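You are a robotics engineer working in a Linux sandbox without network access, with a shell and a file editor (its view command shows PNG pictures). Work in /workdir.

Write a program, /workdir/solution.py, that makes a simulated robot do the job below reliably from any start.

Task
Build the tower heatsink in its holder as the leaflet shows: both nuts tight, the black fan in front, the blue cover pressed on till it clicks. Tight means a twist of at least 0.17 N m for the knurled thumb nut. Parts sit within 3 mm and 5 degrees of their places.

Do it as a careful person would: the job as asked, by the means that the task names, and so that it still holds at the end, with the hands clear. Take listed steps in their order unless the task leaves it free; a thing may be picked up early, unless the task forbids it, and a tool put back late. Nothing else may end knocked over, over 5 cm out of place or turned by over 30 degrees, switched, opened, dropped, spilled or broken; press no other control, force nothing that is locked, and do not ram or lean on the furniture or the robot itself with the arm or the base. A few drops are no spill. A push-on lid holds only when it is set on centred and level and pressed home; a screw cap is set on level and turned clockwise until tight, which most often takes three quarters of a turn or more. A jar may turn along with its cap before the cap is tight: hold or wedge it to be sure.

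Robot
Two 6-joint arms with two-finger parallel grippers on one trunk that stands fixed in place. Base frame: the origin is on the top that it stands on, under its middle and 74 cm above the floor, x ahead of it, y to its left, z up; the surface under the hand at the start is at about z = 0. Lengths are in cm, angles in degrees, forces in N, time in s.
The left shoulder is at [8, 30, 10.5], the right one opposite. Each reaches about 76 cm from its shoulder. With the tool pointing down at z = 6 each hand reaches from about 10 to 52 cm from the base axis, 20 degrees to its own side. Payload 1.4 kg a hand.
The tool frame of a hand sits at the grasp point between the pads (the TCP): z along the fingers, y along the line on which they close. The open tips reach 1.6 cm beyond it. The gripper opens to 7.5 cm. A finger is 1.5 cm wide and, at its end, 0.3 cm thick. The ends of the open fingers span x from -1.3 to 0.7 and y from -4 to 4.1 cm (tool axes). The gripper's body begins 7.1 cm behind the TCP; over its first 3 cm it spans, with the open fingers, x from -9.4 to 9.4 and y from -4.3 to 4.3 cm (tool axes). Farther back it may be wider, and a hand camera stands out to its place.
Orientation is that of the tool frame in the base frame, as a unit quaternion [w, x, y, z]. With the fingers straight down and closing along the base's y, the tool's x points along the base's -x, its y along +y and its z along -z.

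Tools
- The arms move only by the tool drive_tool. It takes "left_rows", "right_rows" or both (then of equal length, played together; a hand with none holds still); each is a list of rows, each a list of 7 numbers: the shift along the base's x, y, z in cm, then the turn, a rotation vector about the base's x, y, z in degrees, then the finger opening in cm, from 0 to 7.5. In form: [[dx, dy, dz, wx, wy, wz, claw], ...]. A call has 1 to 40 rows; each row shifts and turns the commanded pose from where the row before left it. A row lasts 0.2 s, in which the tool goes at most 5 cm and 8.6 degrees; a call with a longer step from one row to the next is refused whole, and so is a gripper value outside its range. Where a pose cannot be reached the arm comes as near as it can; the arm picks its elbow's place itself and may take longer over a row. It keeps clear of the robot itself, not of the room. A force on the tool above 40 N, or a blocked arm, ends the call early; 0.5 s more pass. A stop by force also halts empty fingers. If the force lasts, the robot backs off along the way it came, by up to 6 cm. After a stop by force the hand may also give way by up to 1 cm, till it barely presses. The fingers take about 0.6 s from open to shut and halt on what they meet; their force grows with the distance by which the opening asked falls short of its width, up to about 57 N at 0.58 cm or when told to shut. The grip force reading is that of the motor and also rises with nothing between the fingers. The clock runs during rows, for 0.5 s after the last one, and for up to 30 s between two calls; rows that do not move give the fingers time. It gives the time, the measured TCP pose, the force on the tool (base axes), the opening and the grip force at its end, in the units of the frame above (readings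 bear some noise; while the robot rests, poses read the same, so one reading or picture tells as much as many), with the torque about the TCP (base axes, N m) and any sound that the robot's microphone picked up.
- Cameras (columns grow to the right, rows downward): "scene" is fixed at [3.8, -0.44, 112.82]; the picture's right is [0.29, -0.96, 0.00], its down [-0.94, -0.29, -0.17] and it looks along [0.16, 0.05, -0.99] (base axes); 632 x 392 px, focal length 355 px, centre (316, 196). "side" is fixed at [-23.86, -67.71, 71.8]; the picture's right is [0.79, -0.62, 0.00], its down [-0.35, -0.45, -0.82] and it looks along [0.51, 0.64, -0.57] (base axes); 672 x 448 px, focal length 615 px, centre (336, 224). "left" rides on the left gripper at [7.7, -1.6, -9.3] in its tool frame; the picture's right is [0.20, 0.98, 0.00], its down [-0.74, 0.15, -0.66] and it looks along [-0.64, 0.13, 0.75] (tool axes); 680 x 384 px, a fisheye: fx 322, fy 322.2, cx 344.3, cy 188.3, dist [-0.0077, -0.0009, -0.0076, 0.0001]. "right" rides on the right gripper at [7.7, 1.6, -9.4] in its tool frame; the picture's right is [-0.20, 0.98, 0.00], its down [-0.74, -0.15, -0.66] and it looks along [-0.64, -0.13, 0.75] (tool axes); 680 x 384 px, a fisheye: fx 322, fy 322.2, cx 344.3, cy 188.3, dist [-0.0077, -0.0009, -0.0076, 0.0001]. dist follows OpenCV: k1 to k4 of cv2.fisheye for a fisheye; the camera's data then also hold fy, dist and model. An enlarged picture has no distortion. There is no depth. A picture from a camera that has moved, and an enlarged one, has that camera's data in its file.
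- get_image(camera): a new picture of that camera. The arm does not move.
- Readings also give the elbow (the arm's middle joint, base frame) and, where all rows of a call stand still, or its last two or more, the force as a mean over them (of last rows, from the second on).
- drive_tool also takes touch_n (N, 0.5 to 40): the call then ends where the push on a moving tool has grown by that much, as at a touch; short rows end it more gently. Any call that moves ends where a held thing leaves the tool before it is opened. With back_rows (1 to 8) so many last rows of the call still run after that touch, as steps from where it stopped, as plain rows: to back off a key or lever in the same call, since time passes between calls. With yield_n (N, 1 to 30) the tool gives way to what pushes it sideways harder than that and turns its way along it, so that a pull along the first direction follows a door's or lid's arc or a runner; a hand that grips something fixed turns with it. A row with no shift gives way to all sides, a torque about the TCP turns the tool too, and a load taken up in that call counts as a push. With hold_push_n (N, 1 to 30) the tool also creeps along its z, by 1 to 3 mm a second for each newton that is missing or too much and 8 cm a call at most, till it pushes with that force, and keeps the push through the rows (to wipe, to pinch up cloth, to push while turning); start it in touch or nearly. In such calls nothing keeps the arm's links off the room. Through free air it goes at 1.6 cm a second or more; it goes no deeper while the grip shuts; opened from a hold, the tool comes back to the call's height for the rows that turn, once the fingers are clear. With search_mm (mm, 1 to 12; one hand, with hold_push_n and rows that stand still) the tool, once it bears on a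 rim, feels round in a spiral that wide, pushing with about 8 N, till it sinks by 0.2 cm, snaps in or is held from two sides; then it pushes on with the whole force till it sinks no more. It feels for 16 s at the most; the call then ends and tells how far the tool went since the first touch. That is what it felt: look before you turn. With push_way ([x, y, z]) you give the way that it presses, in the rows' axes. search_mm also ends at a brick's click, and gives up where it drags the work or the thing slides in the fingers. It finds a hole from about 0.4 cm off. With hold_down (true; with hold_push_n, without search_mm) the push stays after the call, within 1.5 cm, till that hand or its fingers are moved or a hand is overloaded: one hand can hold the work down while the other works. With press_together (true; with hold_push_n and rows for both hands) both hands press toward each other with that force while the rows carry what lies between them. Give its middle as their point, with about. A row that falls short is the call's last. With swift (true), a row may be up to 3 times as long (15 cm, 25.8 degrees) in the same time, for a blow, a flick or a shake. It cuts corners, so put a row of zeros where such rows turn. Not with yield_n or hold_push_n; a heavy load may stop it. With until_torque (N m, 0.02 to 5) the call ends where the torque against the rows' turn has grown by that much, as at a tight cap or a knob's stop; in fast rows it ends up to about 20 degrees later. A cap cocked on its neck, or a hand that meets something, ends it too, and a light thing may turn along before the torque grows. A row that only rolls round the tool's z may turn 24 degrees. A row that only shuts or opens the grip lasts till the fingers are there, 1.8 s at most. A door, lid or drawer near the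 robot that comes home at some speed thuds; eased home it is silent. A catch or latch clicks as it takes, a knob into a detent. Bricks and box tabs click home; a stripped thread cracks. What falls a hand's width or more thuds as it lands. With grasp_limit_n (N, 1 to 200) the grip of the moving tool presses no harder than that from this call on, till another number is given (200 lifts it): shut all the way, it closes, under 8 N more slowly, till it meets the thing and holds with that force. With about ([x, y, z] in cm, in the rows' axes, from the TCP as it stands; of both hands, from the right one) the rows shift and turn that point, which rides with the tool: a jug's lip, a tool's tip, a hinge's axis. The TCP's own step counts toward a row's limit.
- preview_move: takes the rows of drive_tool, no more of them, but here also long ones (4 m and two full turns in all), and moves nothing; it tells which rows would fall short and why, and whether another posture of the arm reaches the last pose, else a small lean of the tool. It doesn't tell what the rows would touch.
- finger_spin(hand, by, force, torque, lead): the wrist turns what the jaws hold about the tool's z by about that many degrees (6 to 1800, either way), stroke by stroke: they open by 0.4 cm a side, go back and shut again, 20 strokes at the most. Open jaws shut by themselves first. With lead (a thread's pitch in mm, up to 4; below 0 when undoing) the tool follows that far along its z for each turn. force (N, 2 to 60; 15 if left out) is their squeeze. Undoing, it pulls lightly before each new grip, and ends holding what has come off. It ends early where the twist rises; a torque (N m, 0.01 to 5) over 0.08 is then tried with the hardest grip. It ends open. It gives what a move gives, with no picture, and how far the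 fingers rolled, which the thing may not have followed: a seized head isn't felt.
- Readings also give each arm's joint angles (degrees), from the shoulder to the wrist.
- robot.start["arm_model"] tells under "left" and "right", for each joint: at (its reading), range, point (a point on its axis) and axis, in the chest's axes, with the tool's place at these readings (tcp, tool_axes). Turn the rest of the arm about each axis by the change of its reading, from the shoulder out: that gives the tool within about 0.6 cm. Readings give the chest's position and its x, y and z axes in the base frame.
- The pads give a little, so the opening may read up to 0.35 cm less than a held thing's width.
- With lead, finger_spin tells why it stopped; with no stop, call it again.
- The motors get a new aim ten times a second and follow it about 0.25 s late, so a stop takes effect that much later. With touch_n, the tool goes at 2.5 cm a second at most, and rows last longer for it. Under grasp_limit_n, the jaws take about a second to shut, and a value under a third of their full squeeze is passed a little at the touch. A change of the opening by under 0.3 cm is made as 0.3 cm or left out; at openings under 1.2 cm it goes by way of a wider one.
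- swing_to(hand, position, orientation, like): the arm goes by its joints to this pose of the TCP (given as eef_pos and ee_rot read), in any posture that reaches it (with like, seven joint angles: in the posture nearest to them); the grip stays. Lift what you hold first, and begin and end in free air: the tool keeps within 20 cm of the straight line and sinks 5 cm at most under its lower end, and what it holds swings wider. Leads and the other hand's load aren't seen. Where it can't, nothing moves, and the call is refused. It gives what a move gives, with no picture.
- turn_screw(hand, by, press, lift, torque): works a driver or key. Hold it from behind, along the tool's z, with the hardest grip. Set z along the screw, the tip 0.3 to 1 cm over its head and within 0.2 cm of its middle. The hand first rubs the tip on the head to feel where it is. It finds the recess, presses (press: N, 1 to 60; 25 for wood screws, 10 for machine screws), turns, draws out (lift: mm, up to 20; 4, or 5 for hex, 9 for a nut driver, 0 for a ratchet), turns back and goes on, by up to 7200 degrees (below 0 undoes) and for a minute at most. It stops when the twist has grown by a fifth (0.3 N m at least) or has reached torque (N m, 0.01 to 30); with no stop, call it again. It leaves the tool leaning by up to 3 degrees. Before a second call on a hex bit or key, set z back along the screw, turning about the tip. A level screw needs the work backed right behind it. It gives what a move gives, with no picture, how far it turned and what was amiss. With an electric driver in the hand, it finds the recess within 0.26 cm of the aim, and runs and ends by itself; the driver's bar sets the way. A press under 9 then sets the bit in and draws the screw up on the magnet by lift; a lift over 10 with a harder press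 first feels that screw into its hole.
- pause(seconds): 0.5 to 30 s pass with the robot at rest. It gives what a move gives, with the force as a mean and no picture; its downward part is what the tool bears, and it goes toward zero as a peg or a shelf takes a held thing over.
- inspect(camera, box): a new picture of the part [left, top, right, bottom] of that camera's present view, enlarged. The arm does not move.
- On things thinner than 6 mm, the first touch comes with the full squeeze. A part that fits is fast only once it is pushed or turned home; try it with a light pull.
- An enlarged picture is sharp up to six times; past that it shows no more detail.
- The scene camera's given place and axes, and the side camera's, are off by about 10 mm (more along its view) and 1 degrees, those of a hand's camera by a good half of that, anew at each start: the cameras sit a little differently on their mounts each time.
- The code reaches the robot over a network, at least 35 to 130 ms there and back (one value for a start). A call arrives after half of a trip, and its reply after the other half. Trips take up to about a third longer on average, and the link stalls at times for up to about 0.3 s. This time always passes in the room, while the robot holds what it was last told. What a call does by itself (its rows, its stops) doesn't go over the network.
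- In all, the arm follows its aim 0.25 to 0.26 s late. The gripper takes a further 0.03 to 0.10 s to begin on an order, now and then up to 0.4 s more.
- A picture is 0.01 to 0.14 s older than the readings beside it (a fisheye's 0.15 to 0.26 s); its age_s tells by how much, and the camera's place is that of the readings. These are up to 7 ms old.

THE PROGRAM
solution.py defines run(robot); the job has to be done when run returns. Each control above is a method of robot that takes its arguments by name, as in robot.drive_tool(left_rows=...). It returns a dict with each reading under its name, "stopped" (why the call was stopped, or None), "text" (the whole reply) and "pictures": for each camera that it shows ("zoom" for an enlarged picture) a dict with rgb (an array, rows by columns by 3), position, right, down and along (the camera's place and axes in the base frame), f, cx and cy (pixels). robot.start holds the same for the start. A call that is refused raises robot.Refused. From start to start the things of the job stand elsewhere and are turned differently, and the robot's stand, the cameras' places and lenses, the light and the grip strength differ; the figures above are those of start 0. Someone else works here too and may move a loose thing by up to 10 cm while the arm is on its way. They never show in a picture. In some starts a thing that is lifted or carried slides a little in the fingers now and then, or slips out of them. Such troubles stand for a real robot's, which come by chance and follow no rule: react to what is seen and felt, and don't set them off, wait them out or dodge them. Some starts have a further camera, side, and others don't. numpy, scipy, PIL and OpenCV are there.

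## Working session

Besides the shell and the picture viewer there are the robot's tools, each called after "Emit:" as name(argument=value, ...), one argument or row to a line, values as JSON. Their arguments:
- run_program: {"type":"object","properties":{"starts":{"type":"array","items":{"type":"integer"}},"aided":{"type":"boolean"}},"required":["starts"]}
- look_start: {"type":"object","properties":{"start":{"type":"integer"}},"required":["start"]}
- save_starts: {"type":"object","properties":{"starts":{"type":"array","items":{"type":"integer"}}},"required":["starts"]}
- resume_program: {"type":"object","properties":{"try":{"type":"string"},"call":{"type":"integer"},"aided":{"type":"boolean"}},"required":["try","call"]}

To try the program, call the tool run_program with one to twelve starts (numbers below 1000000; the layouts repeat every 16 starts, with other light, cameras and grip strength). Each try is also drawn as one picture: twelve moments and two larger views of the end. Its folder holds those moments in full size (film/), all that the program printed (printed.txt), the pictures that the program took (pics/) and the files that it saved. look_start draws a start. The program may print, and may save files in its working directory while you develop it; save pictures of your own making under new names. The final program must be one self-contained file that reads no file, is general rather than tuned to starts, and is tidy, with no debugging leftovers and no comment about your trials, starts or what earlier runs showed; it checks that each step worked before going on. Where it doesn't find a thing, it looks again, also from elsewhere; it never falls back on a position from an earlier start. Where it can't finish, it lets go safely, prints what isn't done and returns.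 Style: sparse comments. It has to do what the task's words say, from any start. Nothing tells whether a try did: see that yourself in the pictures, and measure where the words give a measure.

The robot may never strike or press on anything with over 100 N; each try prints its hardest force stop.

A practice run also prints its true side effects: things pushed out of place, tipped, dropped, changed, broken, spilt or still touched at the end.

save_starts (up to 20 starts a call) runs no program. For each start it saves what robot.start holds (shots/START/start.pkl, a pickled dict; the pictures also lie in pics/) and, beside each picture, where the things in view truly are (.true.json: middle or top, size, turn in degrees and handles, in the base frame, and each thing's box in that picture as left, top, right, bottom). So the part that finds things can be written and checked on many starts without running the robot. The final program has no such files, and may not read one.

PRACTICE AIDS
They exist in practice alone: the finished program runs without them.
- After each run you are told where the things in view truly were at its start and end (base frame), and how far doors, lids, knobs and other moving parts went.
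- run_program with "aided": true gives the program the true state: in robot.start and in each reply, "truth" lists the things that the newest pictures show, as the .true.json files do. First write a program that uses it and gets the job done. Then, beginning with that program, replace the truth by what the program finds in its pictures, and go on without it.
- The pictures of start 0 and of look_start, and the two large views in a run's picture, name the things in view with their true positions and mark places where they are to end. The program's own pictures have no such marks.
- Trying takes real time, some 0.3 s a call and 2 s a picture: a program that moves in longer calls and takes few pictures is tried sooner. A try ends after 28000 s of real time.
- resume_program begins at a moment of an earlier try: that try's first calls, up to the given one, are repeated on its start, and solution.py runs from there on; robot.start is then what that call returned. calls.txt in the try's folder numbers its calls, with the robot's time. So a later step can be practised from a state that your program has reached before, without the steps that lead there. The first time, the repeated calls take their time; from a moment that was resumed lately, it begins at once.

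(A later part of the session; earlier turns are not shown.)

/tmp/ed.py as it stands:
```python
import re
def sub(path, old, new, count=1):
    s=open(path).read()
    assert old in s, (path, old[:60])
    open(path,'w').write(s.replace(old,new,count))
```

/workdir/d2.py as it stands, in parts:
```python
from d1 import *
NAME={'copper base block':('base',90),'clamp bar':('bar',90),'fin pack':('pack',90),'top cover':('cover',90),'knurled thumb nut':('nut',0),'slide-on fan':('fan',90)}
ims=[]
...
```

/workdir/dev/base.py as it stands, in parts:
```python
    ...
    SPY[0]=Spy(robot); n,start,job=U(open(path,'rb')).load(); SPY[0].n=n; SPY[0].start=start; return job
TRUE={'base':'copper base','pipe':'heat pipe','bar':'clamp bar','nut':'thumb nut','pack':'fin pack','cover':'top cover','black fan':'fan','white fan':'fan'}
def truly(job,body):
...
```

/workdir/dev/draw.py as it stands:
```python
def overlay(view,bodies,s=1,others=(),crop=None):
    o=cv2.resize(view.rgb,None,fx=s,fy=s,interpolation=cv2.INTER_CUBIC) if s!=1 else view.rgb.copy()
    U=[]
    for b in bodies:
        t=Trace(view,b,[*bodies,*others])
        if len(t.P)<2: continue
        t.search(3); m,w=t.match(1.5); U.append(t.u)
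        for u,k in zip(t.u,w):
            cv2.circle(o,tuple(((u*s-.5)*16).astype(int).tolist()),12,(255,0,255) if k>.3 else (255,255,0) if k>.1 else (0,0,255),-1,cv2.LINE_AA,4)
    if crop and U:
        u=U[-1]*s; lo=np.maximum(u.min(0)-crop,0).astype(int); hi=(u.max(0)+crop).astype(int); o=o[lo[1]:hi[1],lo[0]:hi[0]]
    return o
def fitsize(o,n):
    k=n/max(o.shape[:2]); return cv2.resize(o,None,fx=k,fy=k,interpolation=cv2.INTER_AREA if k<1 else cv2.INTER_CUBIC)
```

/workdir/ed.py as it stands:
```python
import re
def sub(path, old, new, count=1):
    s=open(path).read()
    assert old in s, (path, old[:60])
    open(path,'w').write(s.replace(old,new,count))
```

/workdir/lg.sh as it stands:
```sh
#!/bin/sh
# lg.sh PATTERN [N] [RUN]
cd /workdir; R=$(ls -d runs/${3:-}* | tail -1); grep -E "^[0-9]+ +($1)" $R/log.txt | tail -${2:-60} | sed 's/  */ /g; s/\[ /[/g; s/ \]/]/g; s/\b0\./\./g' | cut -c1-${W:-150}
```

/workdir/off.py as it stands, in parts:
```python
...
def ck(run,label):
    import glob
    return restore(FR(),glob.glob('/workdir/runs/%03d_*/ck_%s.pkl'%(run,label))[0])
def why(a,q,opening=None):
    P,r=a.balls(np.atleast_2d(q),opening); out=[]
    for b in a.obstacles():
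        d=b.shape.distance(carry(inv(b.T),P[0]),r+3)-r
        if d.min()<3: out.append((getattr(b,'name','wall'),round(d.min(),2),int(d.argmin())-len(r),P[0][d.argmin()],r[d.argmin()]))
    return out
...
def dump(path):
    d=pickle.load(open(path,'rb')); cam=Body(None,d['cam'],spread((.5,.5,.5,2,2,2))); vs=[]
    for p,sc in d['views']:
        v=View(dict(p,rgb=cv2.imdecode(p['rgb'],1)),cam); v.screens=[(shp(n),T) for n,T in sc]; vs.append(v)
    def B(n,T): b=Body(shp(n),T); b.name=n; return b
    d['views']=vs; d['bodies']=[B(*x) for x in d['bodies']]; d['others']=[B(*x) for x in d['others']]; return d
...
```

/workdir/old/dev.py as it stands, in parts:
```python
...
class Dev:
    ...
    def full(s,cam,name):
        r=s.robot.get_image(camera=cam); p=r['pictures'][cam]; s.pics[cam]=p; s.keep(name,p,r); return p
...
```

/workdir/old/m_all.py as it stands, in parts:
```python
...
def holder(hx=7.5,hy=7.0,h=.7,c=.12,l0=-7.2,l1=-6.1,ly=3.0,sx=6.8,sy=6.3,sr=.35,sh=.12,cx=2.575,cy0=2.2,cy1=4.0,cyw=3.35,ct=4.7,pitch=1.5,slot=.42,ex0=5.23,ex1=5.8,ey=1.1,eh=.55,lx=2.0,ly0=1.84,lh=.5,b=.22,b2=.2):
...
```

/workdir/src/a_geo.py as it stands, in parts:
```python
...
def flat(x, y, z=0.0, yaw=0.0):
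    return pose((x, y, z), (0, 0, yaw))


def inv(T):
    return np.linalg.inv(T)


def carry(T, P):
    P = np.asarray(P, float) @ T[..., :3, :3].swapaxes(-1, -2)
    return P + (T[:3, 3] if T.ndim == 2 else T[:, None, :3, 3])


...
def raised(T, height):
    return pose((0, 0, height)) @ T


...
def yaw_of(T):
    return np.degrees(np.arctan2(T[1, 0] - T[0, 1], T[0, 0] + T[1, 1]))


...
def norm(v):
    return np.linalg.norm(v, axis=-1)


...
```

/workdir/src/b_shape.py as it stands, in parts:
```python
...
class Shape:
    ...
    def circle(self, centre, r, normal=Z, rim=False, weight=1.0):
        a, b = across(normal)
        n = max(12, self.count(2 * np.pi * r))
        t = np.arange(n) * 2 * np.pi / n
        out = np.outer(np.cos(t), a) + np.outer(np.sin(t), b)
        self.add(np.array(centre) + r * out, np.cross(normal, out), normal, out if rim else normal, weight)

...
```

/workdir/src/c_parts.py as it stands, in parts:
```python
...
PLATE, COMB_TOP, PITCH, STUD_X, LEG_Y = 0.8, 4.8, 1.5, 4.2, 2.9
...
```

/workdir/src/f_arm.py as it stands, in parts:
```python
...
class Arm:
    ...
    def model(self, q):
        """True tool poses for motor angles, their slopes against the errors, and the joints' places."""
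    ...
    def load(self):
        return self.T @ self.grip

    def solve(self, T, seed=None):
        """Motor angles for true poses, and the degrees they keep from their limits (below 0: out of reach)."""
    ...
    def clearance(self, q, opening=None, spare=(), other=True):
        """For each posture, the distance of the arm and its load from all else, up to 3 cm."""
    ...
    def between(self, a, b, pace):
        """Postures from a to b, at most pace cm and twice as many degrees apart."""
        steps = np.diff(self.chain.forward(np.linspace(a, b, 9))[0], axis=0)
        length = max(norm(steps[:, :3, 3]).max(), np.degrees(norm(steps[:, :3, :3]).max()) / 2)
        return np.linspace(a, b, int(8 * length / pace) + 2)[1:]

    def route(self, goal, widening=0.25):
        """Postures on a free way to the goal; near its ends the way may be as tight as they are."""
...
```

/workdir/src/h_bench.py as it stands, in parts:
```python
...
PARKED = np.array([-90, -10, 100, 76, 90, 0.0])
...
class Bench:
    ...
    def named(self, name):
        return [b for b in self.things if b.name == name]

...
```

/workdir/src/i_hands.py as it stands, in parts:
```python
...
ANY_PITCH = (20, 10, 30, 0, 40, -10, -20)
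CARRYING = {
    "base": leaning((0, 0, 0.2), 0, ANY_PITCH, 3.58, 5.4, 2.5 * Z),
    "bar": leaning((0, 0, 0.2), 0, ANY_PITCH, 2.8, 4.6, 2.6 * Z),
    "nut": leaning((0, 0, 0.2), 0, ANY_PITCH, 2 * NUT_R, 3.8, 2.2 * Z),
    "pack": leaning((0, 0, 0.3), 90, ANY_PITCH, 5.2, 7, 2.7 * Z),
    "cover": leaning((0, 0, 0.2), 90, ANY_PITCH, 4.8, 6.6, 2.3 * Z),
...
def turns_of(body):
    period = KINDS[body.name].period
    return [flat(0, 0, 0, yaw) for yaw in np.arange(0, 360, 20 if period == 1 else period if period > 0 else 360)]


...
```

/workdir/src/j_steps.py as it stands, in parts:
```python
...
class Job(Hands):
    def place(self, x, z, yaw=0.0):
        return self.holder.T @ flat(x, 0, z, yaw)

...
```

```bash
cd /workdir; for s in 0 2; do echo == $s; W=170 ./lg.sh "TROUBLE|STOP|HEARD|seated|unseated|lower|CHECK|GAVE|find|slipped|relay|SLID" 45 037_start$s; done
```

```text
== 0
220 lower True [.07 .1 1.37 -1.02 -.64 1.54] [-1.2 .7 -.3]
225 TROUBLE the pipe sticks on its way down
240 lower True [.09 .14 1.37 -.06 -.32 .33] [-.9 .4 -.8]
246 lower True [.07 .17 1.48 -.57 -.53 1.38] [-1.4 1.7 -1.]
252 lower True [.07 .09 1.57 -.33 -.58 1.33] [-.4 1.3 -.3]
258 lower True [.11 .14 1.33 -.75 -.53 1.47] [-1.4 1.3 .7]
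264 lower True [.11 .17 1.41 -.32 -1.07 1.32] [.7 1.4 .]
269 TROUBLE the pipe sticks on its way down
279 lower True [.13 -.19 2.6 -.54 -.24 .27] [-1. 1.3 .1]
283 lower True [.19 -. 2.49 -.55 -.84 .78] [-.2 .4 -.9]
287 lower True [.18 .18 1.36 .07 -.64 1.06] [-.7 1.9 -.8]
293 lower True [.13 .16 1.42 -.7 -.64 1.28] [. 1.5 .]
299 lower True [.18 .18 1.3 -.92 -.97 1.41] [-.8 .9 .3]
304 TROUBLE the pipe sticks on its way down
321 lower True [.26 .21 1.28 .62 -.51 .24] [. 2.1 -.3]
327 lower True [.14 .2 1.39 -.17 -.64 1.17] [-1.7 1.8 -.3]
333 lower True [.12 .14 1.42 -.68 -.7 1.33] [-.9 .7 -1.1]
339 lower True [.22 .2 1.31 -.67 -1.2 1.54] [-.9 1.4 -.1]
345 lower True [.2 .18 1.29 -.5 -1.31 1.6] [-.6 .5 1.7]
350 TROUBLE the pipe sticks on its way down
368 lower True [.15 .14 1.34 .2 -.52 .1] [-.4 1.5 .]
374 lower True [.12 .19 1.36 -.34 -.53 1.12] [-1.2 2.3 -.3]
380 lower True [.1 .13 1.31 -.46 -.56 1.21] [-1.4 1. -1.]
386 lower True [.14 .16 1.42 -.24 -.66 .95] [-1.2 -1.6 2.6]
392 lower True [.11 .2 1.27 -.78 -1.02 1.39] [-2. 2. .9]
397 TROUBLE the pipe sticks on its way down
415 lower True [.16 .14 1.31 .16 -.28 .38] [-.4 -.2 .9]
421 lower True [.14 .14 1.47 -.45 -.42 1.23] [-.7 1.7 -.2]
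427 lower True [.1 .18 1.51 -.04 -.46 1.24] [-1.1 1.6 -1.5]
433 lower True [.15 .15 1.37 -.67 -.84 1.12] [-1.1 1.1 -.4]
439 lower True [.17 .14 1.33 -.4 -.76 1.06] [-.9 1.4 1.7]
444 TROUBLE the pipe sticks on its way down
459 lower True [.29 .18 1.29 .3 -.77 .36] [-1.4 2.7 -.8]
465 lower True [.16 .19 1.35 -.29 -.49 .9] [.1 .6 -.3]
471 lower True [.17 .25 1.35 -.29 -.75 1.01] [-.8 1.8 -.4]
477 lower True [.22 .22 1.3 -.27 -1.31 1.19] [-1.1 1.4 .8]
482 lower True [.23 .23 1.35 -.38 -1.14 1.26] [-.7 1.5 .3]
486 TROUBLE the pipe sticks on its way down
503 lower True [.21 .18 1.32 -.13 -.7 .38] [-1.8 1.9 -1.]
509 lower True [.12 .15 1.47 -.16 -.33 1.31] [.7 2.1 -.1]
515 lower True [.16 .19 1.46 -.3 -.5 1.06] [-.3 2.3 -.4]
519 lower True [.19 .19 1.36 .02 -.8 .9] [-1. 2.1 .3]
525 lower True [.16 .26 1.29 -.36 -.89 1.12] [-1. 2.4 .8]
530 TROUBLE the pipe sticks on its way down
530 GAVE UP the pipe sticks on its way down
== 2
42 CHECKPOINT step00 t=83 real=105 cpu=20 rss=343
42 relay base left 1.00 [26. 12.] .00
58 lower True [.04 -.12 . -.13 -. -.3] [. -1. .8]
74 CHECKPOINT held1 t=151 real=160 cpu=28 rss=343
90 lower True [-.03 . -.05 -.14 .06 .08] [-.5 -.3 .7]
94 seated base .56 [-.03 .03 .01 .81 -.09 -.08] TRUE [. . 2.4] yaw 90.0 tilt 0 | mine [-.03 .01 2.36] 89.9 .8
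94 CHECKPOINT step01 t=178 real=188 cpu=32 rss=343
107 CHECKPOINT held2 t=204 real=209 cpu=33 rss=343
123 lower False [.06 .05 -.01 .15 -.4 .17] [-1.12 -.69 4.58]
127 seated pipe .63 [-.21 -.03 -.06 -.05 1.21 -2.36] TRUE [1.6 . 7.6] yaw -90.0 tilt 1 | mine [1.43 -.03 7.5] 87.6 1.2
127 CHECKPOINT step02 t=234 real=241 cpu=36 rss=343
139 CHECKPOINT held3 t=254 real=257 cpu=38 rss=343
149 SLID
152 STOP stopped in row 3 (left hand): the held thing left the tool; the commanded pose is now the measured one
152 TROUBLE the pipe slipped out of the fingers
154 slipped at [26.63 -7.92 3.1]
182 find pipe
182 GAVE UP the pipe is nowhere to be seen
```

View /workdir/runs/037_start2/film.png

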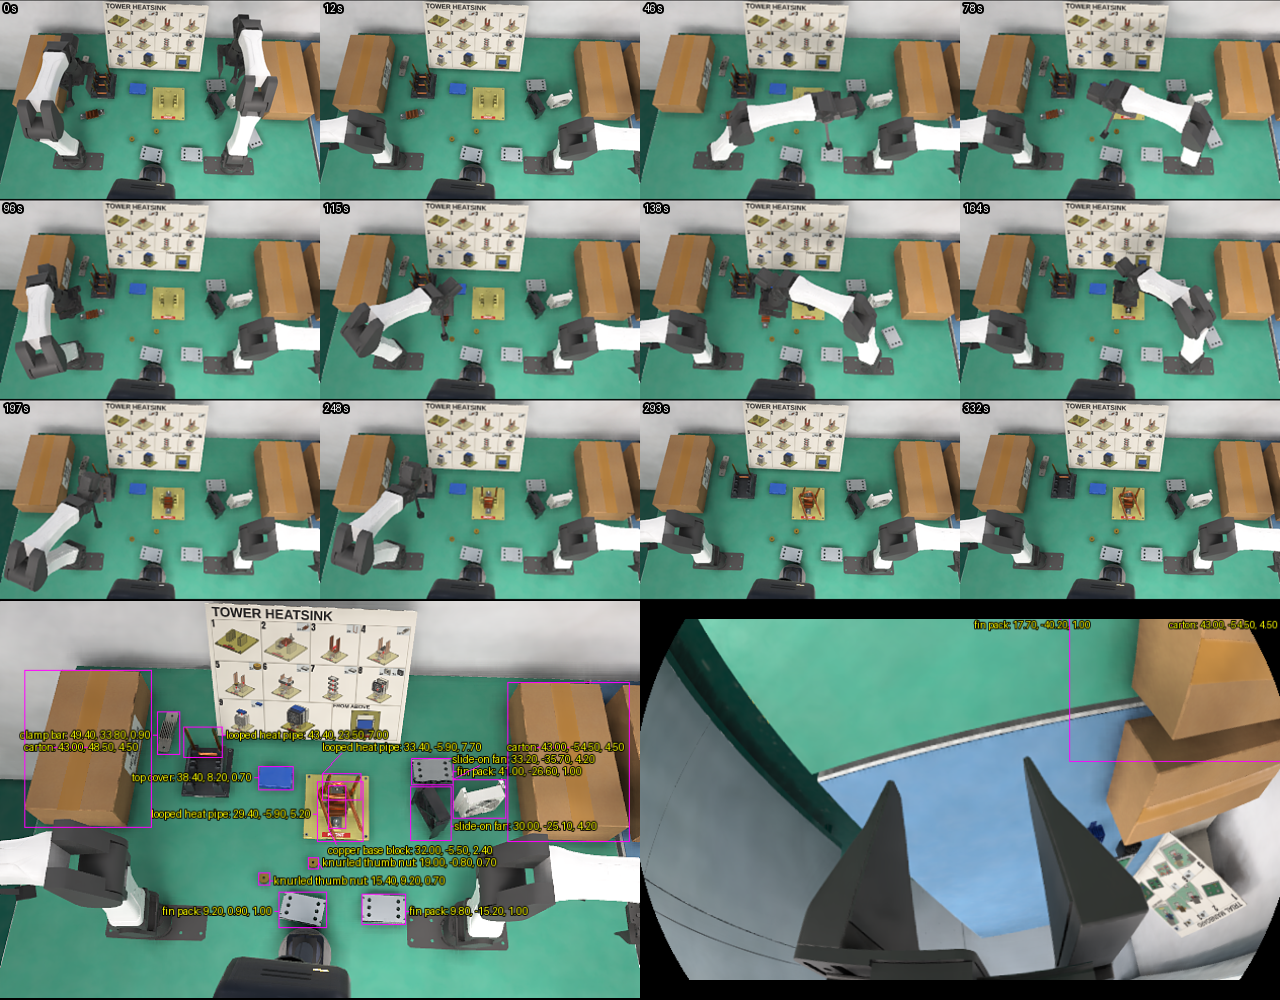

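```bash
cd /workdir; awk '$1>=139 && $1<=156 || /^#/ && f {print; f=1} $1>156 && $1!="#" {exit}' runs/037_start2/moves.txt | sed 's/  */ /g; s/\[ /[/g; s/ \]/]/g; s/\b0\./\./g' | cut -c1-200; ls runs/037_start2/dbg | grep jpg | tr '\n' ' '; echo; for s in 0 4; do echo == $s; grep -nE "TROUBLE|STOP|HEARD|seated|SLID|slipped|CHECK" runs/037_start$s/log.txt | head -20 | sed 's/  */ /g; s/\[ /[/g; s/ \]/]/g; s/\b0\./\./g' | cut -c1-170; done
```

```text
140 drive t266 l n16 d[-6.87 -28.56 .74 .35 -1.64 -2.11] c0.00 -> p[34.04 -4.29 13.07] F[5.68 3.05 -1.26] M[.1 -.29 -.1] o6.50 g51 
141 drive t267 l n4 d[-1.16 -.49 -.67 -1.82 3.66 -1.05] c0.00 -> p[33.87 -4.38 12.9] F[7.16 1.43 2.66] M[.14 -.36 -.07] o6.50 g51 
142 drive t268 l n3 d[-.01 -.01 -.6 . -. -.] c0.00 -> p[33.89 -4.48 12.38] F[5.91 1.83 5.13] M[.01 -.32 -.08] o6.50 g50 
143 drive t270 l n4 d[-1.03 -.33 -.59 -.37 3.34 -1.02] c0.00 -> p[33.79 -4.57 12.32] F[7.57 5.29 6.02] M[.03 -.48 -.13] o6.50 g50 
# grip pipe .56 [-.19 .01 .13 .1 -3. .63] .58 [-.21 .02 .21 .49 -3.56 1.05]
# fix left .16 .07 [-.01 .03 -.01 -.01 .01 -.03]
# align .07 [-1.61 -.34 -.7 -.57 4.94 -1.03] TRUE [1.6 .5 12.1] yaw -90.0 tilt 6 | mine [1.07 .28 11.94] -89.0 5.0
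146 drive t272 l n3 d[.04 . -.07 .24 1.97 .2] c0.00 -> p[33.89 -4.59 12.22] F[6.83 4.82 7.19] M[-.03 -.53 -.17] o6.50 g51 
147 drive t274 l n4 d[-1. -.22 -.51 -.52 3.11 -.65] c0.00 -> p[33.72 -4.61 12.13] F[8.93 4.88 9.19] M[-.05 -.61 -.25] o6.50 g51 
# grip pipe .42 [-.02 .02 .11 .26 -2.99 .74] .60 [-.38 -.01 .32 .64 -5.64 .91]
# SLID
# fix left .16 .06 [-.08 .06 -.07 .09 .11 .03]
# align .06 [-1.54 -.26 -.51 -.48 5.12 -.14] TRUE [1.6 .4 12.] yaw -90.0 tilt 6 | mine [.98 .22 11.75] -89.9 5.1
150 drive t276 l n3 d[.03 .01 .02 .21 2.63 .65] c0.00 -> p[33.75 -4.63 12.05] F[7.78 6.97 8.54] M[-.02 -.66 -.27] o6.50 g51 
151 drive t277 l n3 d[-.85 -.18 -.33 -.5 2.46 -.26] c0.00 -> p[33.54 -4.62 11.69] F[9.75 6.35 10.78] M[-.06 -.64 -.23] o6.50 g51 
152 drive t279 l n3 d[-.66 -.19 -.01 -.3 1.58 -.42] c0.00 -> p[28.35 -6.23 9.58] F[.59 1.62 .54] M[.01 . .01] o0.00 g36 stopped in row 3 (left hand): the held thing left the tool; the commanded pose i
# TROUBLE the pipe slipped out of the fingers
153 drive t280 l n2 d[. . . . . .] c7.50 -> p[28.35 -6.23 9.58] F[.28 .19 -.05] M[.03 .03 -.01] o7.51 g0 
154 drive t282 l n6 d[-2.82 .25 .74 .09 -.2 -.03] c7.50 -> p[25.48 -6.02 10.24] F[.48 -1.55 .12] M[-.01 .02 -.01] o7.51 g0 
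# slipped at [26.63 -7.92 3.1]
155 drive t283 l n2 d[. . . . . .] c7.50 -> p[25.47 -6.02 10.24] F[.91 -1.24 -.09] M[-.01 -.01 -.01] o7.51 g0 
156 drive t285 l n6 d[-8.5 -.95 .34 2.21 -20.31 -2.51] c7.50 -> p[16.98 -6.82 10.42] F[-.1 -.4 -.21] M[.01 .03 -.01] o7.51 g0 
# study pipe 1.60
0018_fix.jpg 0020_fix.jpg 0022_fix.jpg 0024_fix.jpg 0026_fix.jpg 0034_fix.jpg 0036_fix.jpg 0038_fix.jpg 0040_fix.jpg 0042_fix.jpg 0046_study.jpg 0048_study.jpg 0055_grip.jpg 0061_study.jpg 0065_study.jpg 0067_study.jpg 0074_grip.jpg 0078_fix.jpg 0078_grip.jpg 0082_fix.jpg 0082_grip.jpg 0094_seated.jpg 0098_study.jpg 0101_study.jpg 0107_grip.jpg 0115_fix.jpg 0115_grip.jpg 0127_seated.jpg 0130_study.jpg 0132_study.jpg 0139_grip.jpg 0145_fix.jpg 0145_grip.jpg 0149_fix.jpg 0149_grip.jpg 0157_lost.jpg 
== 0
13:44 CHECKPOINT step00 t=86 real=103 cpu=20 rss=336
19:54 CHECKPOINT held1 t=101 real=117 cpu=22 rss=336
37:97 seated base .59 [-.01 .02 -. .65 .09 .2] TRUE [. . 2.4] yaw 90.0 tilt 0 | mine [-.01 . 2.35] -89.8 .7
38:97 CHECKPOINT step01 t=155 real=179 cpu=27 rss=336
44:109 CHECKPOINT held2 t=178 real=197 cpu=28 rss=336
50:125 seated pipe .66 [-.17 -.02 -.08 .05 .32 -2.65] TRUE [1.5 . 7.6] yaw -90.0 tilt 0 | mine [1.37 -.03 7.48] 87.3 .3
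51:125 CHECKPOINT step02 t=203 real=226 cpu=30 rss=336
57:136 CHECKPOINT held3 t=220 real=240 cpu=32 rss=336
65:152 SLID
71:164 SLID
73:172 seated pipe .37 [.22 .11 -.12 .39 2.27 1.12] TRUE [1.5 . 7.6] yaw -90.0 tilt 0 | mine [.47 .07 7.44] -88.9 2.3
74:172 CHECKPOINT step03 t=278 real=319 cpu=43 rss=336
80:185 CHECKPOINT held4 t=299 real=336 cpu=45 rss=336
95:225 TROUBLE the pipe sticks on its way down
110:269 TROUBLE the pipe sticks on its way down
125:304 TROUBLE the pipe sticks on its way down
140:350 TROUBLE the pipe sticks on its way down
158:397 TROUBLE the pipe sticks on its way down
176:444 TROUBLE the pipe sticks on its way down
191:486 TROUBLE the pipe sticks on its way down
== 4
12:42 CHECKPOINT step00 t=77 real=96 cpu=20 rss=317
18:53 CHECKPOINT held1 t=92 real=108 cpu=21 rss=317
27:70 seated base .60 [-.02 -.03 .02 .61 .09 .14] TRUE [. . 2.4] yaw 90.0 tilt 0 | mine [-.02 -.05 2.37] -89.9 .6
28:70 CHECKPOINT step01 t=114 real=133 cpu=24 rss=317
34:82 CHECKPOINT held2 t=138 real=152 cpu=25 rss=317
40:101 seated pipe .61 [-.11 -.02 -.12 .02 -.54 -2.07] TRUE [1.5 . 7.6] yaw -90.0 tilt 0 | mine [1.33 -.02 7.44] 87.9 .5
41:101 CHECKPOINT step02 t=167 real=183 cpu=27 rss=317
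47:112 CHECKPOINT held3 t=183 real=197 cpu=29 rss=317
56:134 SLID
57:138 TROUBLE the pipe slipped out of the fingers
58:140 slipped at [37.73 -9.79 2.78]
59:142 seated pipe .34 [.06 .09 -.06 .15 1.04 .3] TRUE [1.6 . 7.6] yaw -90.0 tilt 1 | mine [.17 .07 7.5] -89.7 1.0
60:142 CHECKPOINT step03 t=229 real=253 cpu=37 rss=317
66:154 SLID
67:154 CHECKPOINT held4 t=249 real=272 cpu=42 rss=317
82:200 TROUBLE the pipe sticks on its way down
100:243 TROUBLE the pipe sticks on its way down
121:297 TROUBLE the pipe sticks on its way down
136:342 TROUBLE the pipe sticks on its way down
154:389 TROUBLE the pipe sticks on its way down
```

```bash
cd /workdir; python3 - <<'EOF'
exec(open('/workdir/ed.py').read())
sub('off.py',"""glob.glob('/workdir/runs/%03d_*/ck_%s.pkl'%(run,label))[0]""","""glob.glob('/workdir/runs/%s/ck_%s.pkl'%('%03d_*'%run if isinstance(run,int) else run,label))[0]""")
EOF
head -5 vt.py; cat > d9.py <<'EOF'
exec(open('/workdir/off.py').read())
j=ck('037_start2','held3'); a=j.left
T=raised(j.place(0,PLATE+.5),COMB_TOP-PLATE-.8+1.1)@inv(a.grip)
(q,),room=a.solve(T); print(room, a.clearance(np.array([a.q,q])), [(b.name,b.T[:3,3]) for b in j.built])
r=a.route(q); print(len(r))
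qs=a.between(a.q,q,2)
print(np.c_[(a.model(qs)[0]@a.grip)[:,:3,3],a.clearance(qs)])
print(why(a,q))
EOF
python3 d9.py
```

```text
import glob,sys,time
from tools import *
for f in sorted(glob.glob('/workdir/src/[a-y]_*.py')): exec(compile(open(f).read(),f,'exec'))
np.set_printoptions(precision=2,suppress=True,linewidth=200)
exec(open('/workdir/dev/draw.py').read())
[35.22] [0.77 0.11] [('holder', array([32.68, -6.16, -0.  ])), ('base', array([32.67, -6.14,  0.8 ])), ('pipe', array([34.18, -6.18,  1.3 ]))]
2
[[40.53 21.24  5.54  1.23]
 [40.59 19.59  5.67  1.36]
 [40.59 17.91  5.78  1.12]
 [40.53 16.22  5.87  1.37]
 [40.39 14.5   5.95  2.32]
 [40.18 12.77  6.01  3.  ]
 [39.9  11.02  6.05  3.  ]
 [39.55  9.27  6.08  3.  ]
 [39.11  7.51  6.09  3.  ]
 [38.6   5.76  6.08  3.  ]
 [38.    4.01  6.06  2.38]
 [37.32  2.26  6.02  1.1 ]
 [36.56  0.53  5.96  0.44]
 [35.72 -1.18  5.89  0.84]
 [34.79 -2.87  5.81  0.32]
 [33.77 -4.53  5.71  0.12]
 [32.68 -6.16  5.6   0.11]]
[('holder', np.float64(0.95), -25, array([32.85, -4.16,  5.64]), np.float64(0.0)), ('pipe', np.float64(0.11), -425, array([33.8, -9.4, 11.9]), np.float64(0.0))]
```

```bash
cd /workdir; W=150 ./lg.sh "TROUBLE|STOP|HEARD|seated|unseated|CHECK|GAVE|find|slipped|relay|SLID|spans|feed|align" 200 037_start5 | tail -42;  grep -E "stroke|tighten" runs/037_start5/log.txt | sed 's/  */ /g; s/\[ /[/g; s/ \]/]/g; s/\b0\./\./g' | cut -c1-120 | awk 'NR%6==0 || /tighten/' | head -90
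```

```text
42 CHECKPOINT step00 t=91 real=125 cpu=33 rss=312
42 relay base left 1.00 [20. -6.] .00
70 CHECKPOINT held1 t=150 real=173 cpu=39 rss=312
73 align .66 [.06 .14 .08 -.29 .01 .13] TRUE [-.1 -.1 7.5] yaw 90.0 tilt 0 | mine [-.06 -.15 7.47] 89.9 .3
79 align .67 [.05 .06 .09 .33 -.07 .15] TRUE [. -.1 3.3] yaw 90.0 tilt 1 | mine [-.05 -.05 3.33] 89.8 .3
82 feed [. . .07] [-.01 .02 -.54 -.3 .1 -.07] [.26 .09 -.84]
87 seated base .51 [.04 .02 .02 .61 .02 .24] TRUE [. . 2.4] yaw 90.0 tilt 0 | mine [.04 . 2.37] -89.8 .6
87 CHECKPOINT step01 t=171 real=198 cpu=41 rss=312
99 CHECKPOINT held2 t=197 real=218 cpu=43 rss=312
104 align .60 [.16 -.06 .1 -.15 -.32 .59] TRUE [1.4 .1 11.1] yaw -92.0 tilt 1 | mine [1.37 .05 11.16] 89.4 .4
107 feed [. . 2.7] [.1 .02 -.46 -.32 -.27 .31] [.4 -1.71 1.48]
112 seated pipe .69 [-.15 -.01 -.05 .07 .03 -2.67] TRUE [1.5 . 7.6] yaw -90.0 tilt 0 | mine [1.36 -.02 7.52] 87.3 .1
112 CHECKPOINT step02 t=216 real=241 cpu=45 rss=312
124 CHECKPOINT held3 t=233 real=254 cpu=47 rss=312
129 align .56 [.18 .08 -.04 -.21 -.5 .76] TRUE [-.2 -.1 11.3] yaw -92.0 tilt 1 | mine [-.13 -.1 11.31] 89.2 .5
138 feed [. . 2.7] [.08 -.06 -.41 -.1 -.2 .01] [.69 -1.66 .09]
143 seated pipe .62 [-.01 -.08 .08 -.08 -.07 .85] TRUE [. . 7.6] yaw -90.0 tilt 0 | mine [-.02 -.07 7.65] -89.1 .1
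143 CHECKPOINT step03 t=266 real=294 cpu=54 rss=312
154 CHECKPOINT held4 t=286 real=313 cpu=59 rss=312
160 align .50 [.08 .08 .03 -.16 -.2 .35] TRUE [-1.6 -.1 11.2] yaw -92.0 tilt 0 | mine [-1.56 -.1 11.23] 89.7 .3
165 feed [. . 2.7] [.14 .03 -.49 -.32 -.29 .57] [.07 -2.33 3.3]
170 seated pipe .60 [-.13 -.06 -.01 -.07 .28 -1.1] TRUE [-1.5 . 7.6] yaw -90.0 tilt 0 | mine [-1.6 -.05 7.56] 88.9 .3
170 CHECKPOINT step04 t=316 real=355 cpu=69 rss=312
170 relay bar left 1.00 [20. -6.] .00
197 CHECKPOINT held5 t=369 real=394 cpu=72 rss=312
200 align .60 [-.1 -.07 .07 -.08 -.48 -.58] TRUE [. . 17.2] yaw -89.0 tilt 17 | mine [.01 .07 17.15] -89.4 16.5
206 align .50 [-.12 .2 .08 .02 .51 -.13] TRUE [.1 -.2 5.2] yaw -90.0 tilt 1 | mine [.12 -.16 5.22] -89.7 .5
211 feed [. . 1.2] [-.03 -.01 -.5 -.1 .23 .26] [.67 .04 -.19]
226 seated bar .51 [.05 .04 -.04 -.76 -.04 -.09] TRUE [. .1 3.1] yaw -90.0 tilt 0 | mine [.05 .06 3.06] 89.9 .8
226 CHECKPOINT step05 t=409 real=444 cpu=77 rss=312
226 spans [116. 168.] [120. 168.] [126. 166.]
236 CHECKPOINT held6 t=426 real=461 cpu=81 rss=312
244 align .58 [.1 -.04 -.02 -.02 .23 -.11] TRUE [-4.2 .1 5.1] yaw 98.0 tilt 1 | mine [-4.26 .11 5.04] 74.1 .2
247 feed [. . -.05] [.03 -.06 -.17 -.64 -.51 .3] [-2.89 .63 6.07]
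248 feed [-.03 .06 -.05] [-.06 .01 -.33 -.47 -.17 .33] [-1.18 -.58 2.16]
315 seated nut .47 [.02 .07 .07 -.01 -.51 .] TRUE [-4.2 .1 3.7] yaw 68.0 tilt 0 | mine [-4.18 .07 3.7] -90.0 .5
315 CHECKPOINT step06 t=720 real=889 cpu=86 rss=312
315 spans [-16. 8.] [-14. -10.] [. .]
325 CHECKPOINT held7 t=734 real=901 cpu=88 rss=312
329 align .50 [-.02 .01 -.11 .17 .38 -.23] TRUE [4.3 . 5.2] yaw 136.0 tilt 1 | mine [4.26 -.01 5.13] -86.5 .4
332 feed [. . -.05] [-.03 -.07 -.44 -.4 .17 .24] [-.98 -.53 -.43]
494 GAVE UP the nut doesn't get tight
256 stroke 240.00 120.40 [-.02 -.09 .01] [-1.55 -2.64 -1.4] 1.94 TRUE [-4.2 .1 4.1] yaw 141.0 tilt 0 |
262 stroke 528.00 120.33 [.05 . .05] [-1.48 -2.6 -.81] 1.94 TRUE [-4.2 .1 4.] yaw -129.0 tilt 0 
268 stroke 816.00 120.13 [.06 -.06 .01] [-.86 -.93 -.06] 1.94 TRUE [-4.2 .1 4.] yaw -39.0 tilt 0 |
274 stroke 1104.00 119.90 [-.01 -.02 .06] [-1.88 -2.05 -.86] 1.94 TRUE [-4.2 .1 3.9] yaw 51.0 tilt 0 | 
280 stroke 1392.00 120.11 [. -.01 .02] [-1.24 -2.83 -1.58] 1.94 TRUE [-4.2 .1 3.8] yaw 140.0 tilt 0 |
286 stroke 1680.00 119.98 [-.02 . .04] [-1.11 -2.87 -2.37] 1.94 TRUE [-4.2 .1 3.8] yaw -130.0 tilt 0 
292 stroke 1968.00 120.17 [.04 .01 .02] [-.96 -2.26 -.34] 1.94 TRUE [-4.2 .1 3.7] yaw -39.0 tilt 0 |
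298 stroke 2256.00 140.80 [.09 .08 .01] [.5 .9 2.1] 1.94 TRUE [-4.2 . 3.7] yaw 74.0 tilt 0 | 
300 tighten 2304.00 165.00 166.01 [.05 -.05 .12] .02 2.07
301 tighten 2304.00 162.00 163.38 [.03 .05 .25] .02 2.07
302 tighten 2304.00 159.00 160.54 [.02 .06 .2] .02 2.07
303 tighten 2304.00 156.00 157.24 [.01 .07 .2] .02 2.07
304 tighten 2304.00 153.00 153.83 [.03 .02 .14] .02 2.05
305 tighten 2304.00 150.00 150.97 [.05 -.01 .08] .02 2.02
306 tighten 2304.00 147.00 147.34 [.03 .01 .02] .02 2.00
307 tighten 2304.00 144.00 144.07 [-.01 -.02 -.06] .02 1.96
308 tighten 2304.00 141.00 141.71 [. -.02 -.02] .02 1.94
309 tighten 2304.00 138.00 139.11 [.06 -.02 .17] .02 1.94
310 tighten 2304.00 135.00 136.98 [.03 -.02 .29] .02 1.94
311 tighten 2304.00 132.00 134.22 [-.06 .1 .3] .02 1.94
340 stroke 120.00 -16.31 [.07 -.14 .02] [-1.47 -1.32 .23] 2.07 TRUE [4.2 -.1 4.1] yaw -18.0 tilt 0 |
346 stroke 264.00 -16.44 [.02 -.1 .02] [-1.26 -1.17 .56] 2.07 TRUE [4.2 -.1 4.1] yaw -153.0 tilt 0 
352 stroke 408.00 -16.42 [-.02 .05 .05] [3.22 .37 3.47] 2.07 TRUE [4.2 -.1 4.] yaw 72.0 tilt 0 | 
358 stroke 552.00 -16.44 [.03 -.01 .03] [2.2 .41 2.54] 2.07 TRUE [4.2 -.1 4.] yaw -64.0 tilt 0 |
364 stroke 696.00 -16.42 [-.02 -.29 -.01] [-1.2 -.5 .77] 2.07 TRUE [4.2 . 4.] yaw 161.0 tilt 0 | mi
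370 stroke 840.00 -16.89 [-.13 .15 .03] [3.89 1.21 4.1] 2.07 TRUE [4.2 . 4.] yaw 26.0 tilt 0 | min
376 stroke 984.00 -16.67 [.01 .06 .04] [2.39 .93 1.68] 2.07 TRUE [4.2 . 3.9] yaw -108.0 tilt 0 | m
382 stroke 1128.00 -17.01 [.09 .04 .06] [2.42 .01 2.4] 2.07 TRUE [4.2 -.1 3.9] yaw 116.0 tilt 0 |
388 stroke 1272.00 -17.01 [-.14 .06 .06] [3.39 1.42 3.4] 2.07 TRUE [4.2 . 3.9] yaw -19.0 tilt 0 | mi
394 stroke 1416.00 -16.67 [.01 -.03 .11] [2.61 1.23 3.61] 2.07 TRUE [4.2 . 3.8] yaw -153.0 tilt 0 | m
400 stroke 1560.00 -17.48 [-.1 .12 .01] [2.85 1.13 2.73] 2.07 TRUE [4.2 . 3.8] yaw 70.0 tilt 0 | min
406 stroke 1704.00 -17.01 [-.08 -.13 .15] [2.34 .88 3.17] 2.07 TRUE [4.2 .1 3.8] yaw -63.0 tilt 0 | mi
412 stroke 1848.00 -16.78 [-.21 -.01 .11] [3.28 1.45 4.04] 2.07 TRUE [4.2 . 3.7] yaw 163.0 tilt 0 | mi
418 stroke 1992.00 -1.93 [. -.04 .06] [-2. -1.2 .6] 2.68 TRUE [4.2 -.1 3.7] yaw 50.0 tilt 0 | 
420 tighten 2016.00 5.00 4.15 [-.12 .1 .01] .04 2.07
421 tighten 2016.00 2.00 1.17 [-.1 .1 .04] .04 2.07
422 tighten 2016.00 -1.00 -1.92 [. -.11 .01] .04 2.07
423 tighten 2016.00 -4.00 -4.68 [.07 .04 .03] .04 2.07
424 tighten 2016.00 -7.00 -7.67 [.06 -.14 .05] .04 2.07
425 tighten 2016.00 -10.00 -10.54 [.06 -.07 .02] .04 2.07
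426 tighten 2016.00 -13.00 -13.65 [.05 -.1 .03] .04 2.07
427 tighten 2016.00 -16.00 -17.01 [.06 .04 .04] .04 2.07
431 stroke 2112.00 -16.89 [.01 -.06 .03] [2.42 .56 3.39] 2.07 TRUE [4.2 -.1 3.7] yaw -64.0 tilt 0 |
437 stroke 2256.00 -16.90 [.06 -.13 .09] [1.45 .02 1.56] 2.07 TRUE [4.2 . 3.7] yaw 162.0 tilt 0 | mi
443 stroke 2400.00 -14.81 [.04 -.12 .37] [1.9 .07 3.45] 1.94 TRUE [4.2 -.1 3.7] yaw 99.0 tilt 0 | 
449 stroke 2544.00 -15.74 [-.01 -.14 .22] [1.55 -.52 2.77] 1.94 TRUE [4.2 -.1 3.7] yaw 97.0 tilt 0 | 
455 stroke 2688.00 -16.31 [-.08 -.02 .22] [3.15 .82 3.65] 1.94 TRUE [4.2 -.1 3.7] yaw 96.0 tilt 0 | 
461 stroke 2832.00 -16.66 [-.01 -.04 .15] [-.17 -.65 1.03] 1.94 TRUE [4.2 -.1 3.7] yaw 95.0 tilt 0 | 
467 stroke 2976.00 -17.01 [. . .13] [2.91 .38 1.92] 1.94 TRUE [4.2 -.1 3.7] yaw 95.0 tilt 0 | 
473 stroke 3120.00 -17.25 [-.08 -.01 .12] [2.56 .36 3.87] 1.94 TRUE [4.2 -.1 3.7] yaw 94.0 tilt 0 | 
479 stroke 3264.00 -17.25 [.06 -.01 .09] [1.27 -.09 .61] 1.94 TRUE [4.2 -.1 3.7] yaw 94.0 tilt 0 | 
485 stroke 3408.00 -17.25 [-.04 .02 .13] [3.4 .94 3.44] 1.94 TRUE [4.2 -.1 3.7] yaw 93.0 tilt 0 | 
491 stroke 3552.00 -17.70 [-.05 . .12] [2.92 .8 3.29] 1.94 TRUE [4.2 -.1 3.7] yaw 93.0 tilt 0 | 
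```

```bash
cd /workdir; cat > d9.py <<'EOF'
exec(open('/workdir/off.py').read())
import json
def truth(s):
    t=json.load(open(glob.glob('shots/%d/pics/*scene*.true.json'%(s%16))[0])); return t
for s in (0,1,2,4,5,6):
    j=ck('037_start%d'%s,'step00'); t=truth(s)
    if s==0: print(str(t)[:400])
    t=t if isinstance(t,list) else t['things']
    h=j.holder.T; H=np.array([32,-5.5,0] if h[0,3]<34.7 else [37,-10.5,0]); out=[]
    for b in j.things:
        if b.name not in TRUE: continue
        c=carry(inv(h)@b.T,(b.shape.low+b.shape.high)/2)+H
        ts=[x for x in t if TRUE[b.name] in x['name']]
        if not ts: continue
        k=min(ts,key=lambda x:norm(np.array(x.get('centre',x.get('middle')))-c)); d=c-k.get('centre',k.get('middle'))
        out.append('%s %.1f %.1f'%(b.name[:3],*d[:2]))
    print(s,len(j.things),yaw_of(h).round(1),' | '.join(out))
EOF
python3 d9.py; for s in 0 2 4 5 6; do grep -m3 -o "o[0-9.]* g[0-9]*" <(grep "c0.00" runs/037_start$s/moves.txt | tail -n +3) | tr '\n' ' '; echo; done
```

```text
{'time_s': 0.0, 'things': [{'name': 'copper base block', 'centre': [20.2, 19.7, 1.6], 'size': [3.6, 10.4, 3.1], 'yaw': 83.0, 'tilt': 0, 'foot_top_z': [0.0, 3.1], 'box': [263, 176, 283, 209]}, {'name': 'looped heat pipe', 'centre': [35.6, 23.5, 7.0], 'size': [6.8, 0.8, 12.5], 'yaw': -90.0, 'tilt': 1, 'foot_top_z': [0.7, 13.2], 'box': [264, 132, 285, 147]}, {'name': 'looped heat pipe', 'centre': [39
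0 18 0.3 cov 0.0 -0.0 | bas -0.1 0.1 | nut -0.0 -0.0 | nut 0.0 0.1 | pac -0.1 -0.0 | pac 0.0 -0.1 | pac -0.1 0.0 | pac 0.1 -0.1 | bar 0.1 0.1 | bla 0.0 -0.1 | whi -0.0 -0.1 | pip -0.0 -0.0 | pip 0.2 -0.0 | pip 0.2 -0.0
1 18 -0.5 cov -0.0 0.0 | bas 0.1 0.1 | nut -0.0 0.1 | nut 0.0 -0.0 | pac -0.1 -0.1 | pac -0.0 -0.0 | pac -0.1 0.0 | pac -0.1 -0.1 | bar -0.1 0.2 | bla 0.1 0.0 | whi 0.0 -0.0 | pip -0.1 0.2 | pip 0.1 0.1 | pip 0.1 0.1
2 17 -0.7 cov 0.0 0.1 | bas 0.0 -0.0 | nut -0.1 -0.0 | nut -0.1 -0.0 | pac -0.1 -0.1 | pac -0.1 0.0 | pac -0.0 -0.0 | bar 0.1 0.2 | bla -0.0 -0.1 | whi -0.1 -0.1 | pip 0.1 -0.0 | pip 0.3 -0.0 | pip 0.3 -0.0
4 18 0.1 cov -0.0 0.1 | bas -0.1 0.1 | nut -0.0 -0.0 | nut 0.0 0.0 | pac -0.0 0.1 | pac -0.0 0.0 | pac -0.1 -0.0 | pac -0.1 0.1 | bar -0.0 0.0 | bla -0.0 0.0 | whi -0.1 0.0 | pip -0.1 0.1 | pip 0.1 0.1 | pip 0.1 0.1
5 17 0.0 cov -0.1 0.1 | bas -0.1 -0.0 | nut -0.0 0.0 | nut -0.0 0.0 | pac 0.1 -0.1 | pac -0.0 -0.1 | pac 0.0 -0.1 | bar -0.0 0.1 | bla 0.0 0.1 | whi -0.2 0.0 | pip -0.1 -0.1 | pip 0.1 -0.1 | pip 0.1 -0.1
6 17 0.7 cov -0.0 0.0 | bas -0.0 0.0 | nut -0.1 -0.0 | nut -0.0 -0.0 | pac -0.1 0.0 | pac -0.0 -0.1 | pac -0.0 0.0 | bar -0.0 -0.0 | bla -0.0 0.1 | whi 0.0 -0.0 | pip -0.1 -0.0 | pip 0.1 -0.1 | pip 0.1 -0.1
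o5.13 g57 o5.13 g56 o5.13 g57 
o3.57 g51 o3.57 g51 o3.57 g51 
o5.15 g50 o5.15 g50 o5.15 g50 
o3.56 g57 o3.56 g57 o5.15 g56 
o5.13 g51 o5.13 g51 o5.13 g51 
```

```bash
cd /workdir; cat > d9.py <<'EOF'
exec(open('/workdir/off.py').read())
j=ck('037_start1','step00'); a=j.left; b=j.named('base')[0]
print([(x.name,x.T[:2,3],round(yaw_of(x.T))) for x in j.things if norm(x.T[:2,3]-b.T[:2,3])<40], a.errors[:15])
for turn in turns_of(b):
  for g,p in zip(CARRYING['base'],ANY_PITCH):
    T=b.T@turn@g.T; (q,),(room,)=a.solve(T)
    print(round(yaw_of(turn)),p,round(room,1),q.round(0), [(n,d,k) for n,d,k,*_ in why(a,q,5.4) if d<1.5 and n!='base'] if room>0 else '')
j=ck('037_start6','step04'); a=j.left
print(a.T[:3,3],a.opening,[(n,d,k) for n,d,k,*_ in why(a,a.q)], a.clearance(a.q[None]),a.clearance(PARKED[None]))
print([(x.name,x.T[:2,3],round(yaw_of(x.T))) for x in j.things])
EOF
python3 d9.py
```

```text
[('leaflet', array([51.52, -8.95]), -2), ('carton', array([48.77, 43.91]), 0), ('rack', array([45.03, 18.91]), -1), ('cover', array([45.89,  6.34]), 17), ('base', array([64.31, 23.79]), 16), ('pipe', array([41.03, 19.  ]), -1), ('pipe', array([45.03, 18.91]), -1), ('pipe', array([49.03, 18.82]), -1)] [ 0.3  -0.04  0.01 -1.38  1.52  1.1   0.29 -0.04  0.16 -0.25  0.15 -0.02  0.29 -0.55 -0.17]
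0 20 -99.0 [ 6. 73. 15. 73. 96. 21.] 
0 10 -99.0 [ 5. 74. 15. 80. 92. 21.] 
0 30 31.2 [  8.  64.  33.  56. 100.  21.] [('rack', np.float64(0.8), -9), ('pipe', np.float64(0.87), -9), ('wall', np.float64(0.7), -374)]
0 0 -99.0 [ 4. 75. 15. 86. 88. 20.] 
0 40 57.3 [  9.  50.  64.  31. 105.  20.] [('rack', np.float64(-0.56), -9), ('pipe', np.float64(0.09), -9), ('wall', np.float64(0.7), -208)]
0 -10 -99.0 [ 3. 76. 15. 92. 85. 19.] 
0 -20 -99.0 [ 2. 78. 15. 99. 81. 18.] 
180 20 -99.0 [   5.   75.   15.  105.   81. -160.] 
180 10 -99.0 [   6.   74.   15.   98.   84. -158.] 
180 30 -99.0 [   4.   76.   15.  111.   78. -162.] 
180 0 -99.0 [   7.   73.   15.   92.   88. -157.] 
180 40 -99.0 [   3.   77.   15.  118.   75. -164.] 
180 -10 -37.8 [   9.   64.   33.   75.   92. -156.] 
180 -20 -37.3 [  10.   51.   63.   50.   97. -155.] 
[ 33.53 -12.1    7.83] 7.5 [('holder', np.float64(2.34), -208), ('pipe', np.float64(1.54), -207), ('wall', np.float64(2.56), -1)] [1.54] [3.]
[('leaflet', array([54.72, -9.33]), 1), ('carton', array([48.54, 42.  ]), 1), ('carton', array([ 49.75, -60.84]), 0), ('rack', array([45.32, 17.13]), 0), ('cover', array([48.92, -2.46]), 10), ('nut', array([37.19,  5.75]), 3), ('nut', array([24.83,  2.71]), -4), ('pack', array([ 19.86, -17.98]), 126), ('pack', array([ 40.71, -42.82]), 71), ('pack', array([ 25.23, -48.2 ]), 64), ('bar', array([27.5 , 13.94]), 174), ('black fan', array([ 46.76, -25.72]), -27), ('white fan', array([ 54.88, -38.42]), 179)]
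```

```bash
cd /workdir; cat > d9.py <<'EOF'
exec(open('/workdir/off.py').read())
import json
S={'copper base block':'base','clamp bar':'bar','fin pack':'pack','slide-on fan':'fan','knurled thumb nut':'nut','top cover':'cover'}
img=np.full((4*330,4*400,3),255,np.uint8); L=[]
for s in range(16):
    th={}
    for f in glob.glob('shots/%d/pics/*.true.json'%s):
        for t in json.load(open(f))['things']: th[(t['name'],tuple(t['centre']))]=t
    th=list(th.values()); L.append(th)
    o=img[s//4*330:s//4*330+330,s%4*400:s%4*400+400]
    px=lambda p:(np.c_[55-p[:,1],85-p[:,0]]*3.3+[0,20]).astype(np.int32)
    for t in th:
        T=flat(*t['centre'][:2],0,t['yaw']); a,b=np.array(t['size'][:2])/2
        c=carry(T,[(-a,-b,0),(a,-b,0),(a,b,0),(-a,b,0)])
        cv2.polylines(o,[px(c)],True,{'base':(0,100,200),'bar':(0,150,0),'pack':(120,120,120),'fan':(0,0,0),'nut':(0,0,255),'cover':(255,0,0)}.get(S.get(t['name']),(200,0,200)),1,cv2.LINE_AA)
    pipes=[t['centre'] for t in th if 'pipe' in t['name']]; H=np.array([32,-5.5,0]) if pipes[0][1]>21 else np.array([37,-10.5,0])
    cv2.polylines(o,[px(H+np.array([(-7.5,-7,0),(7.5,-7,0),(7.5,7,0),(-7.5,7,0)]))],True,(0,200,200),2)
    for p in ((0,0),(6,30),(6,-30)): cv2.circle(o,tuple(px(np.array([p]))[0].tolist()),17,(0,0,0),1)
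    cv2.putText(o,'%d (%d)'%(s,len(th)),(5,320),0,.7,(0,0,0))
cv2.imwrite('v/a.png',img); pickle.dump(L,open('layouts.pkl','wb'))
EOF
python3 d9.py
```

```text
(no output)
```

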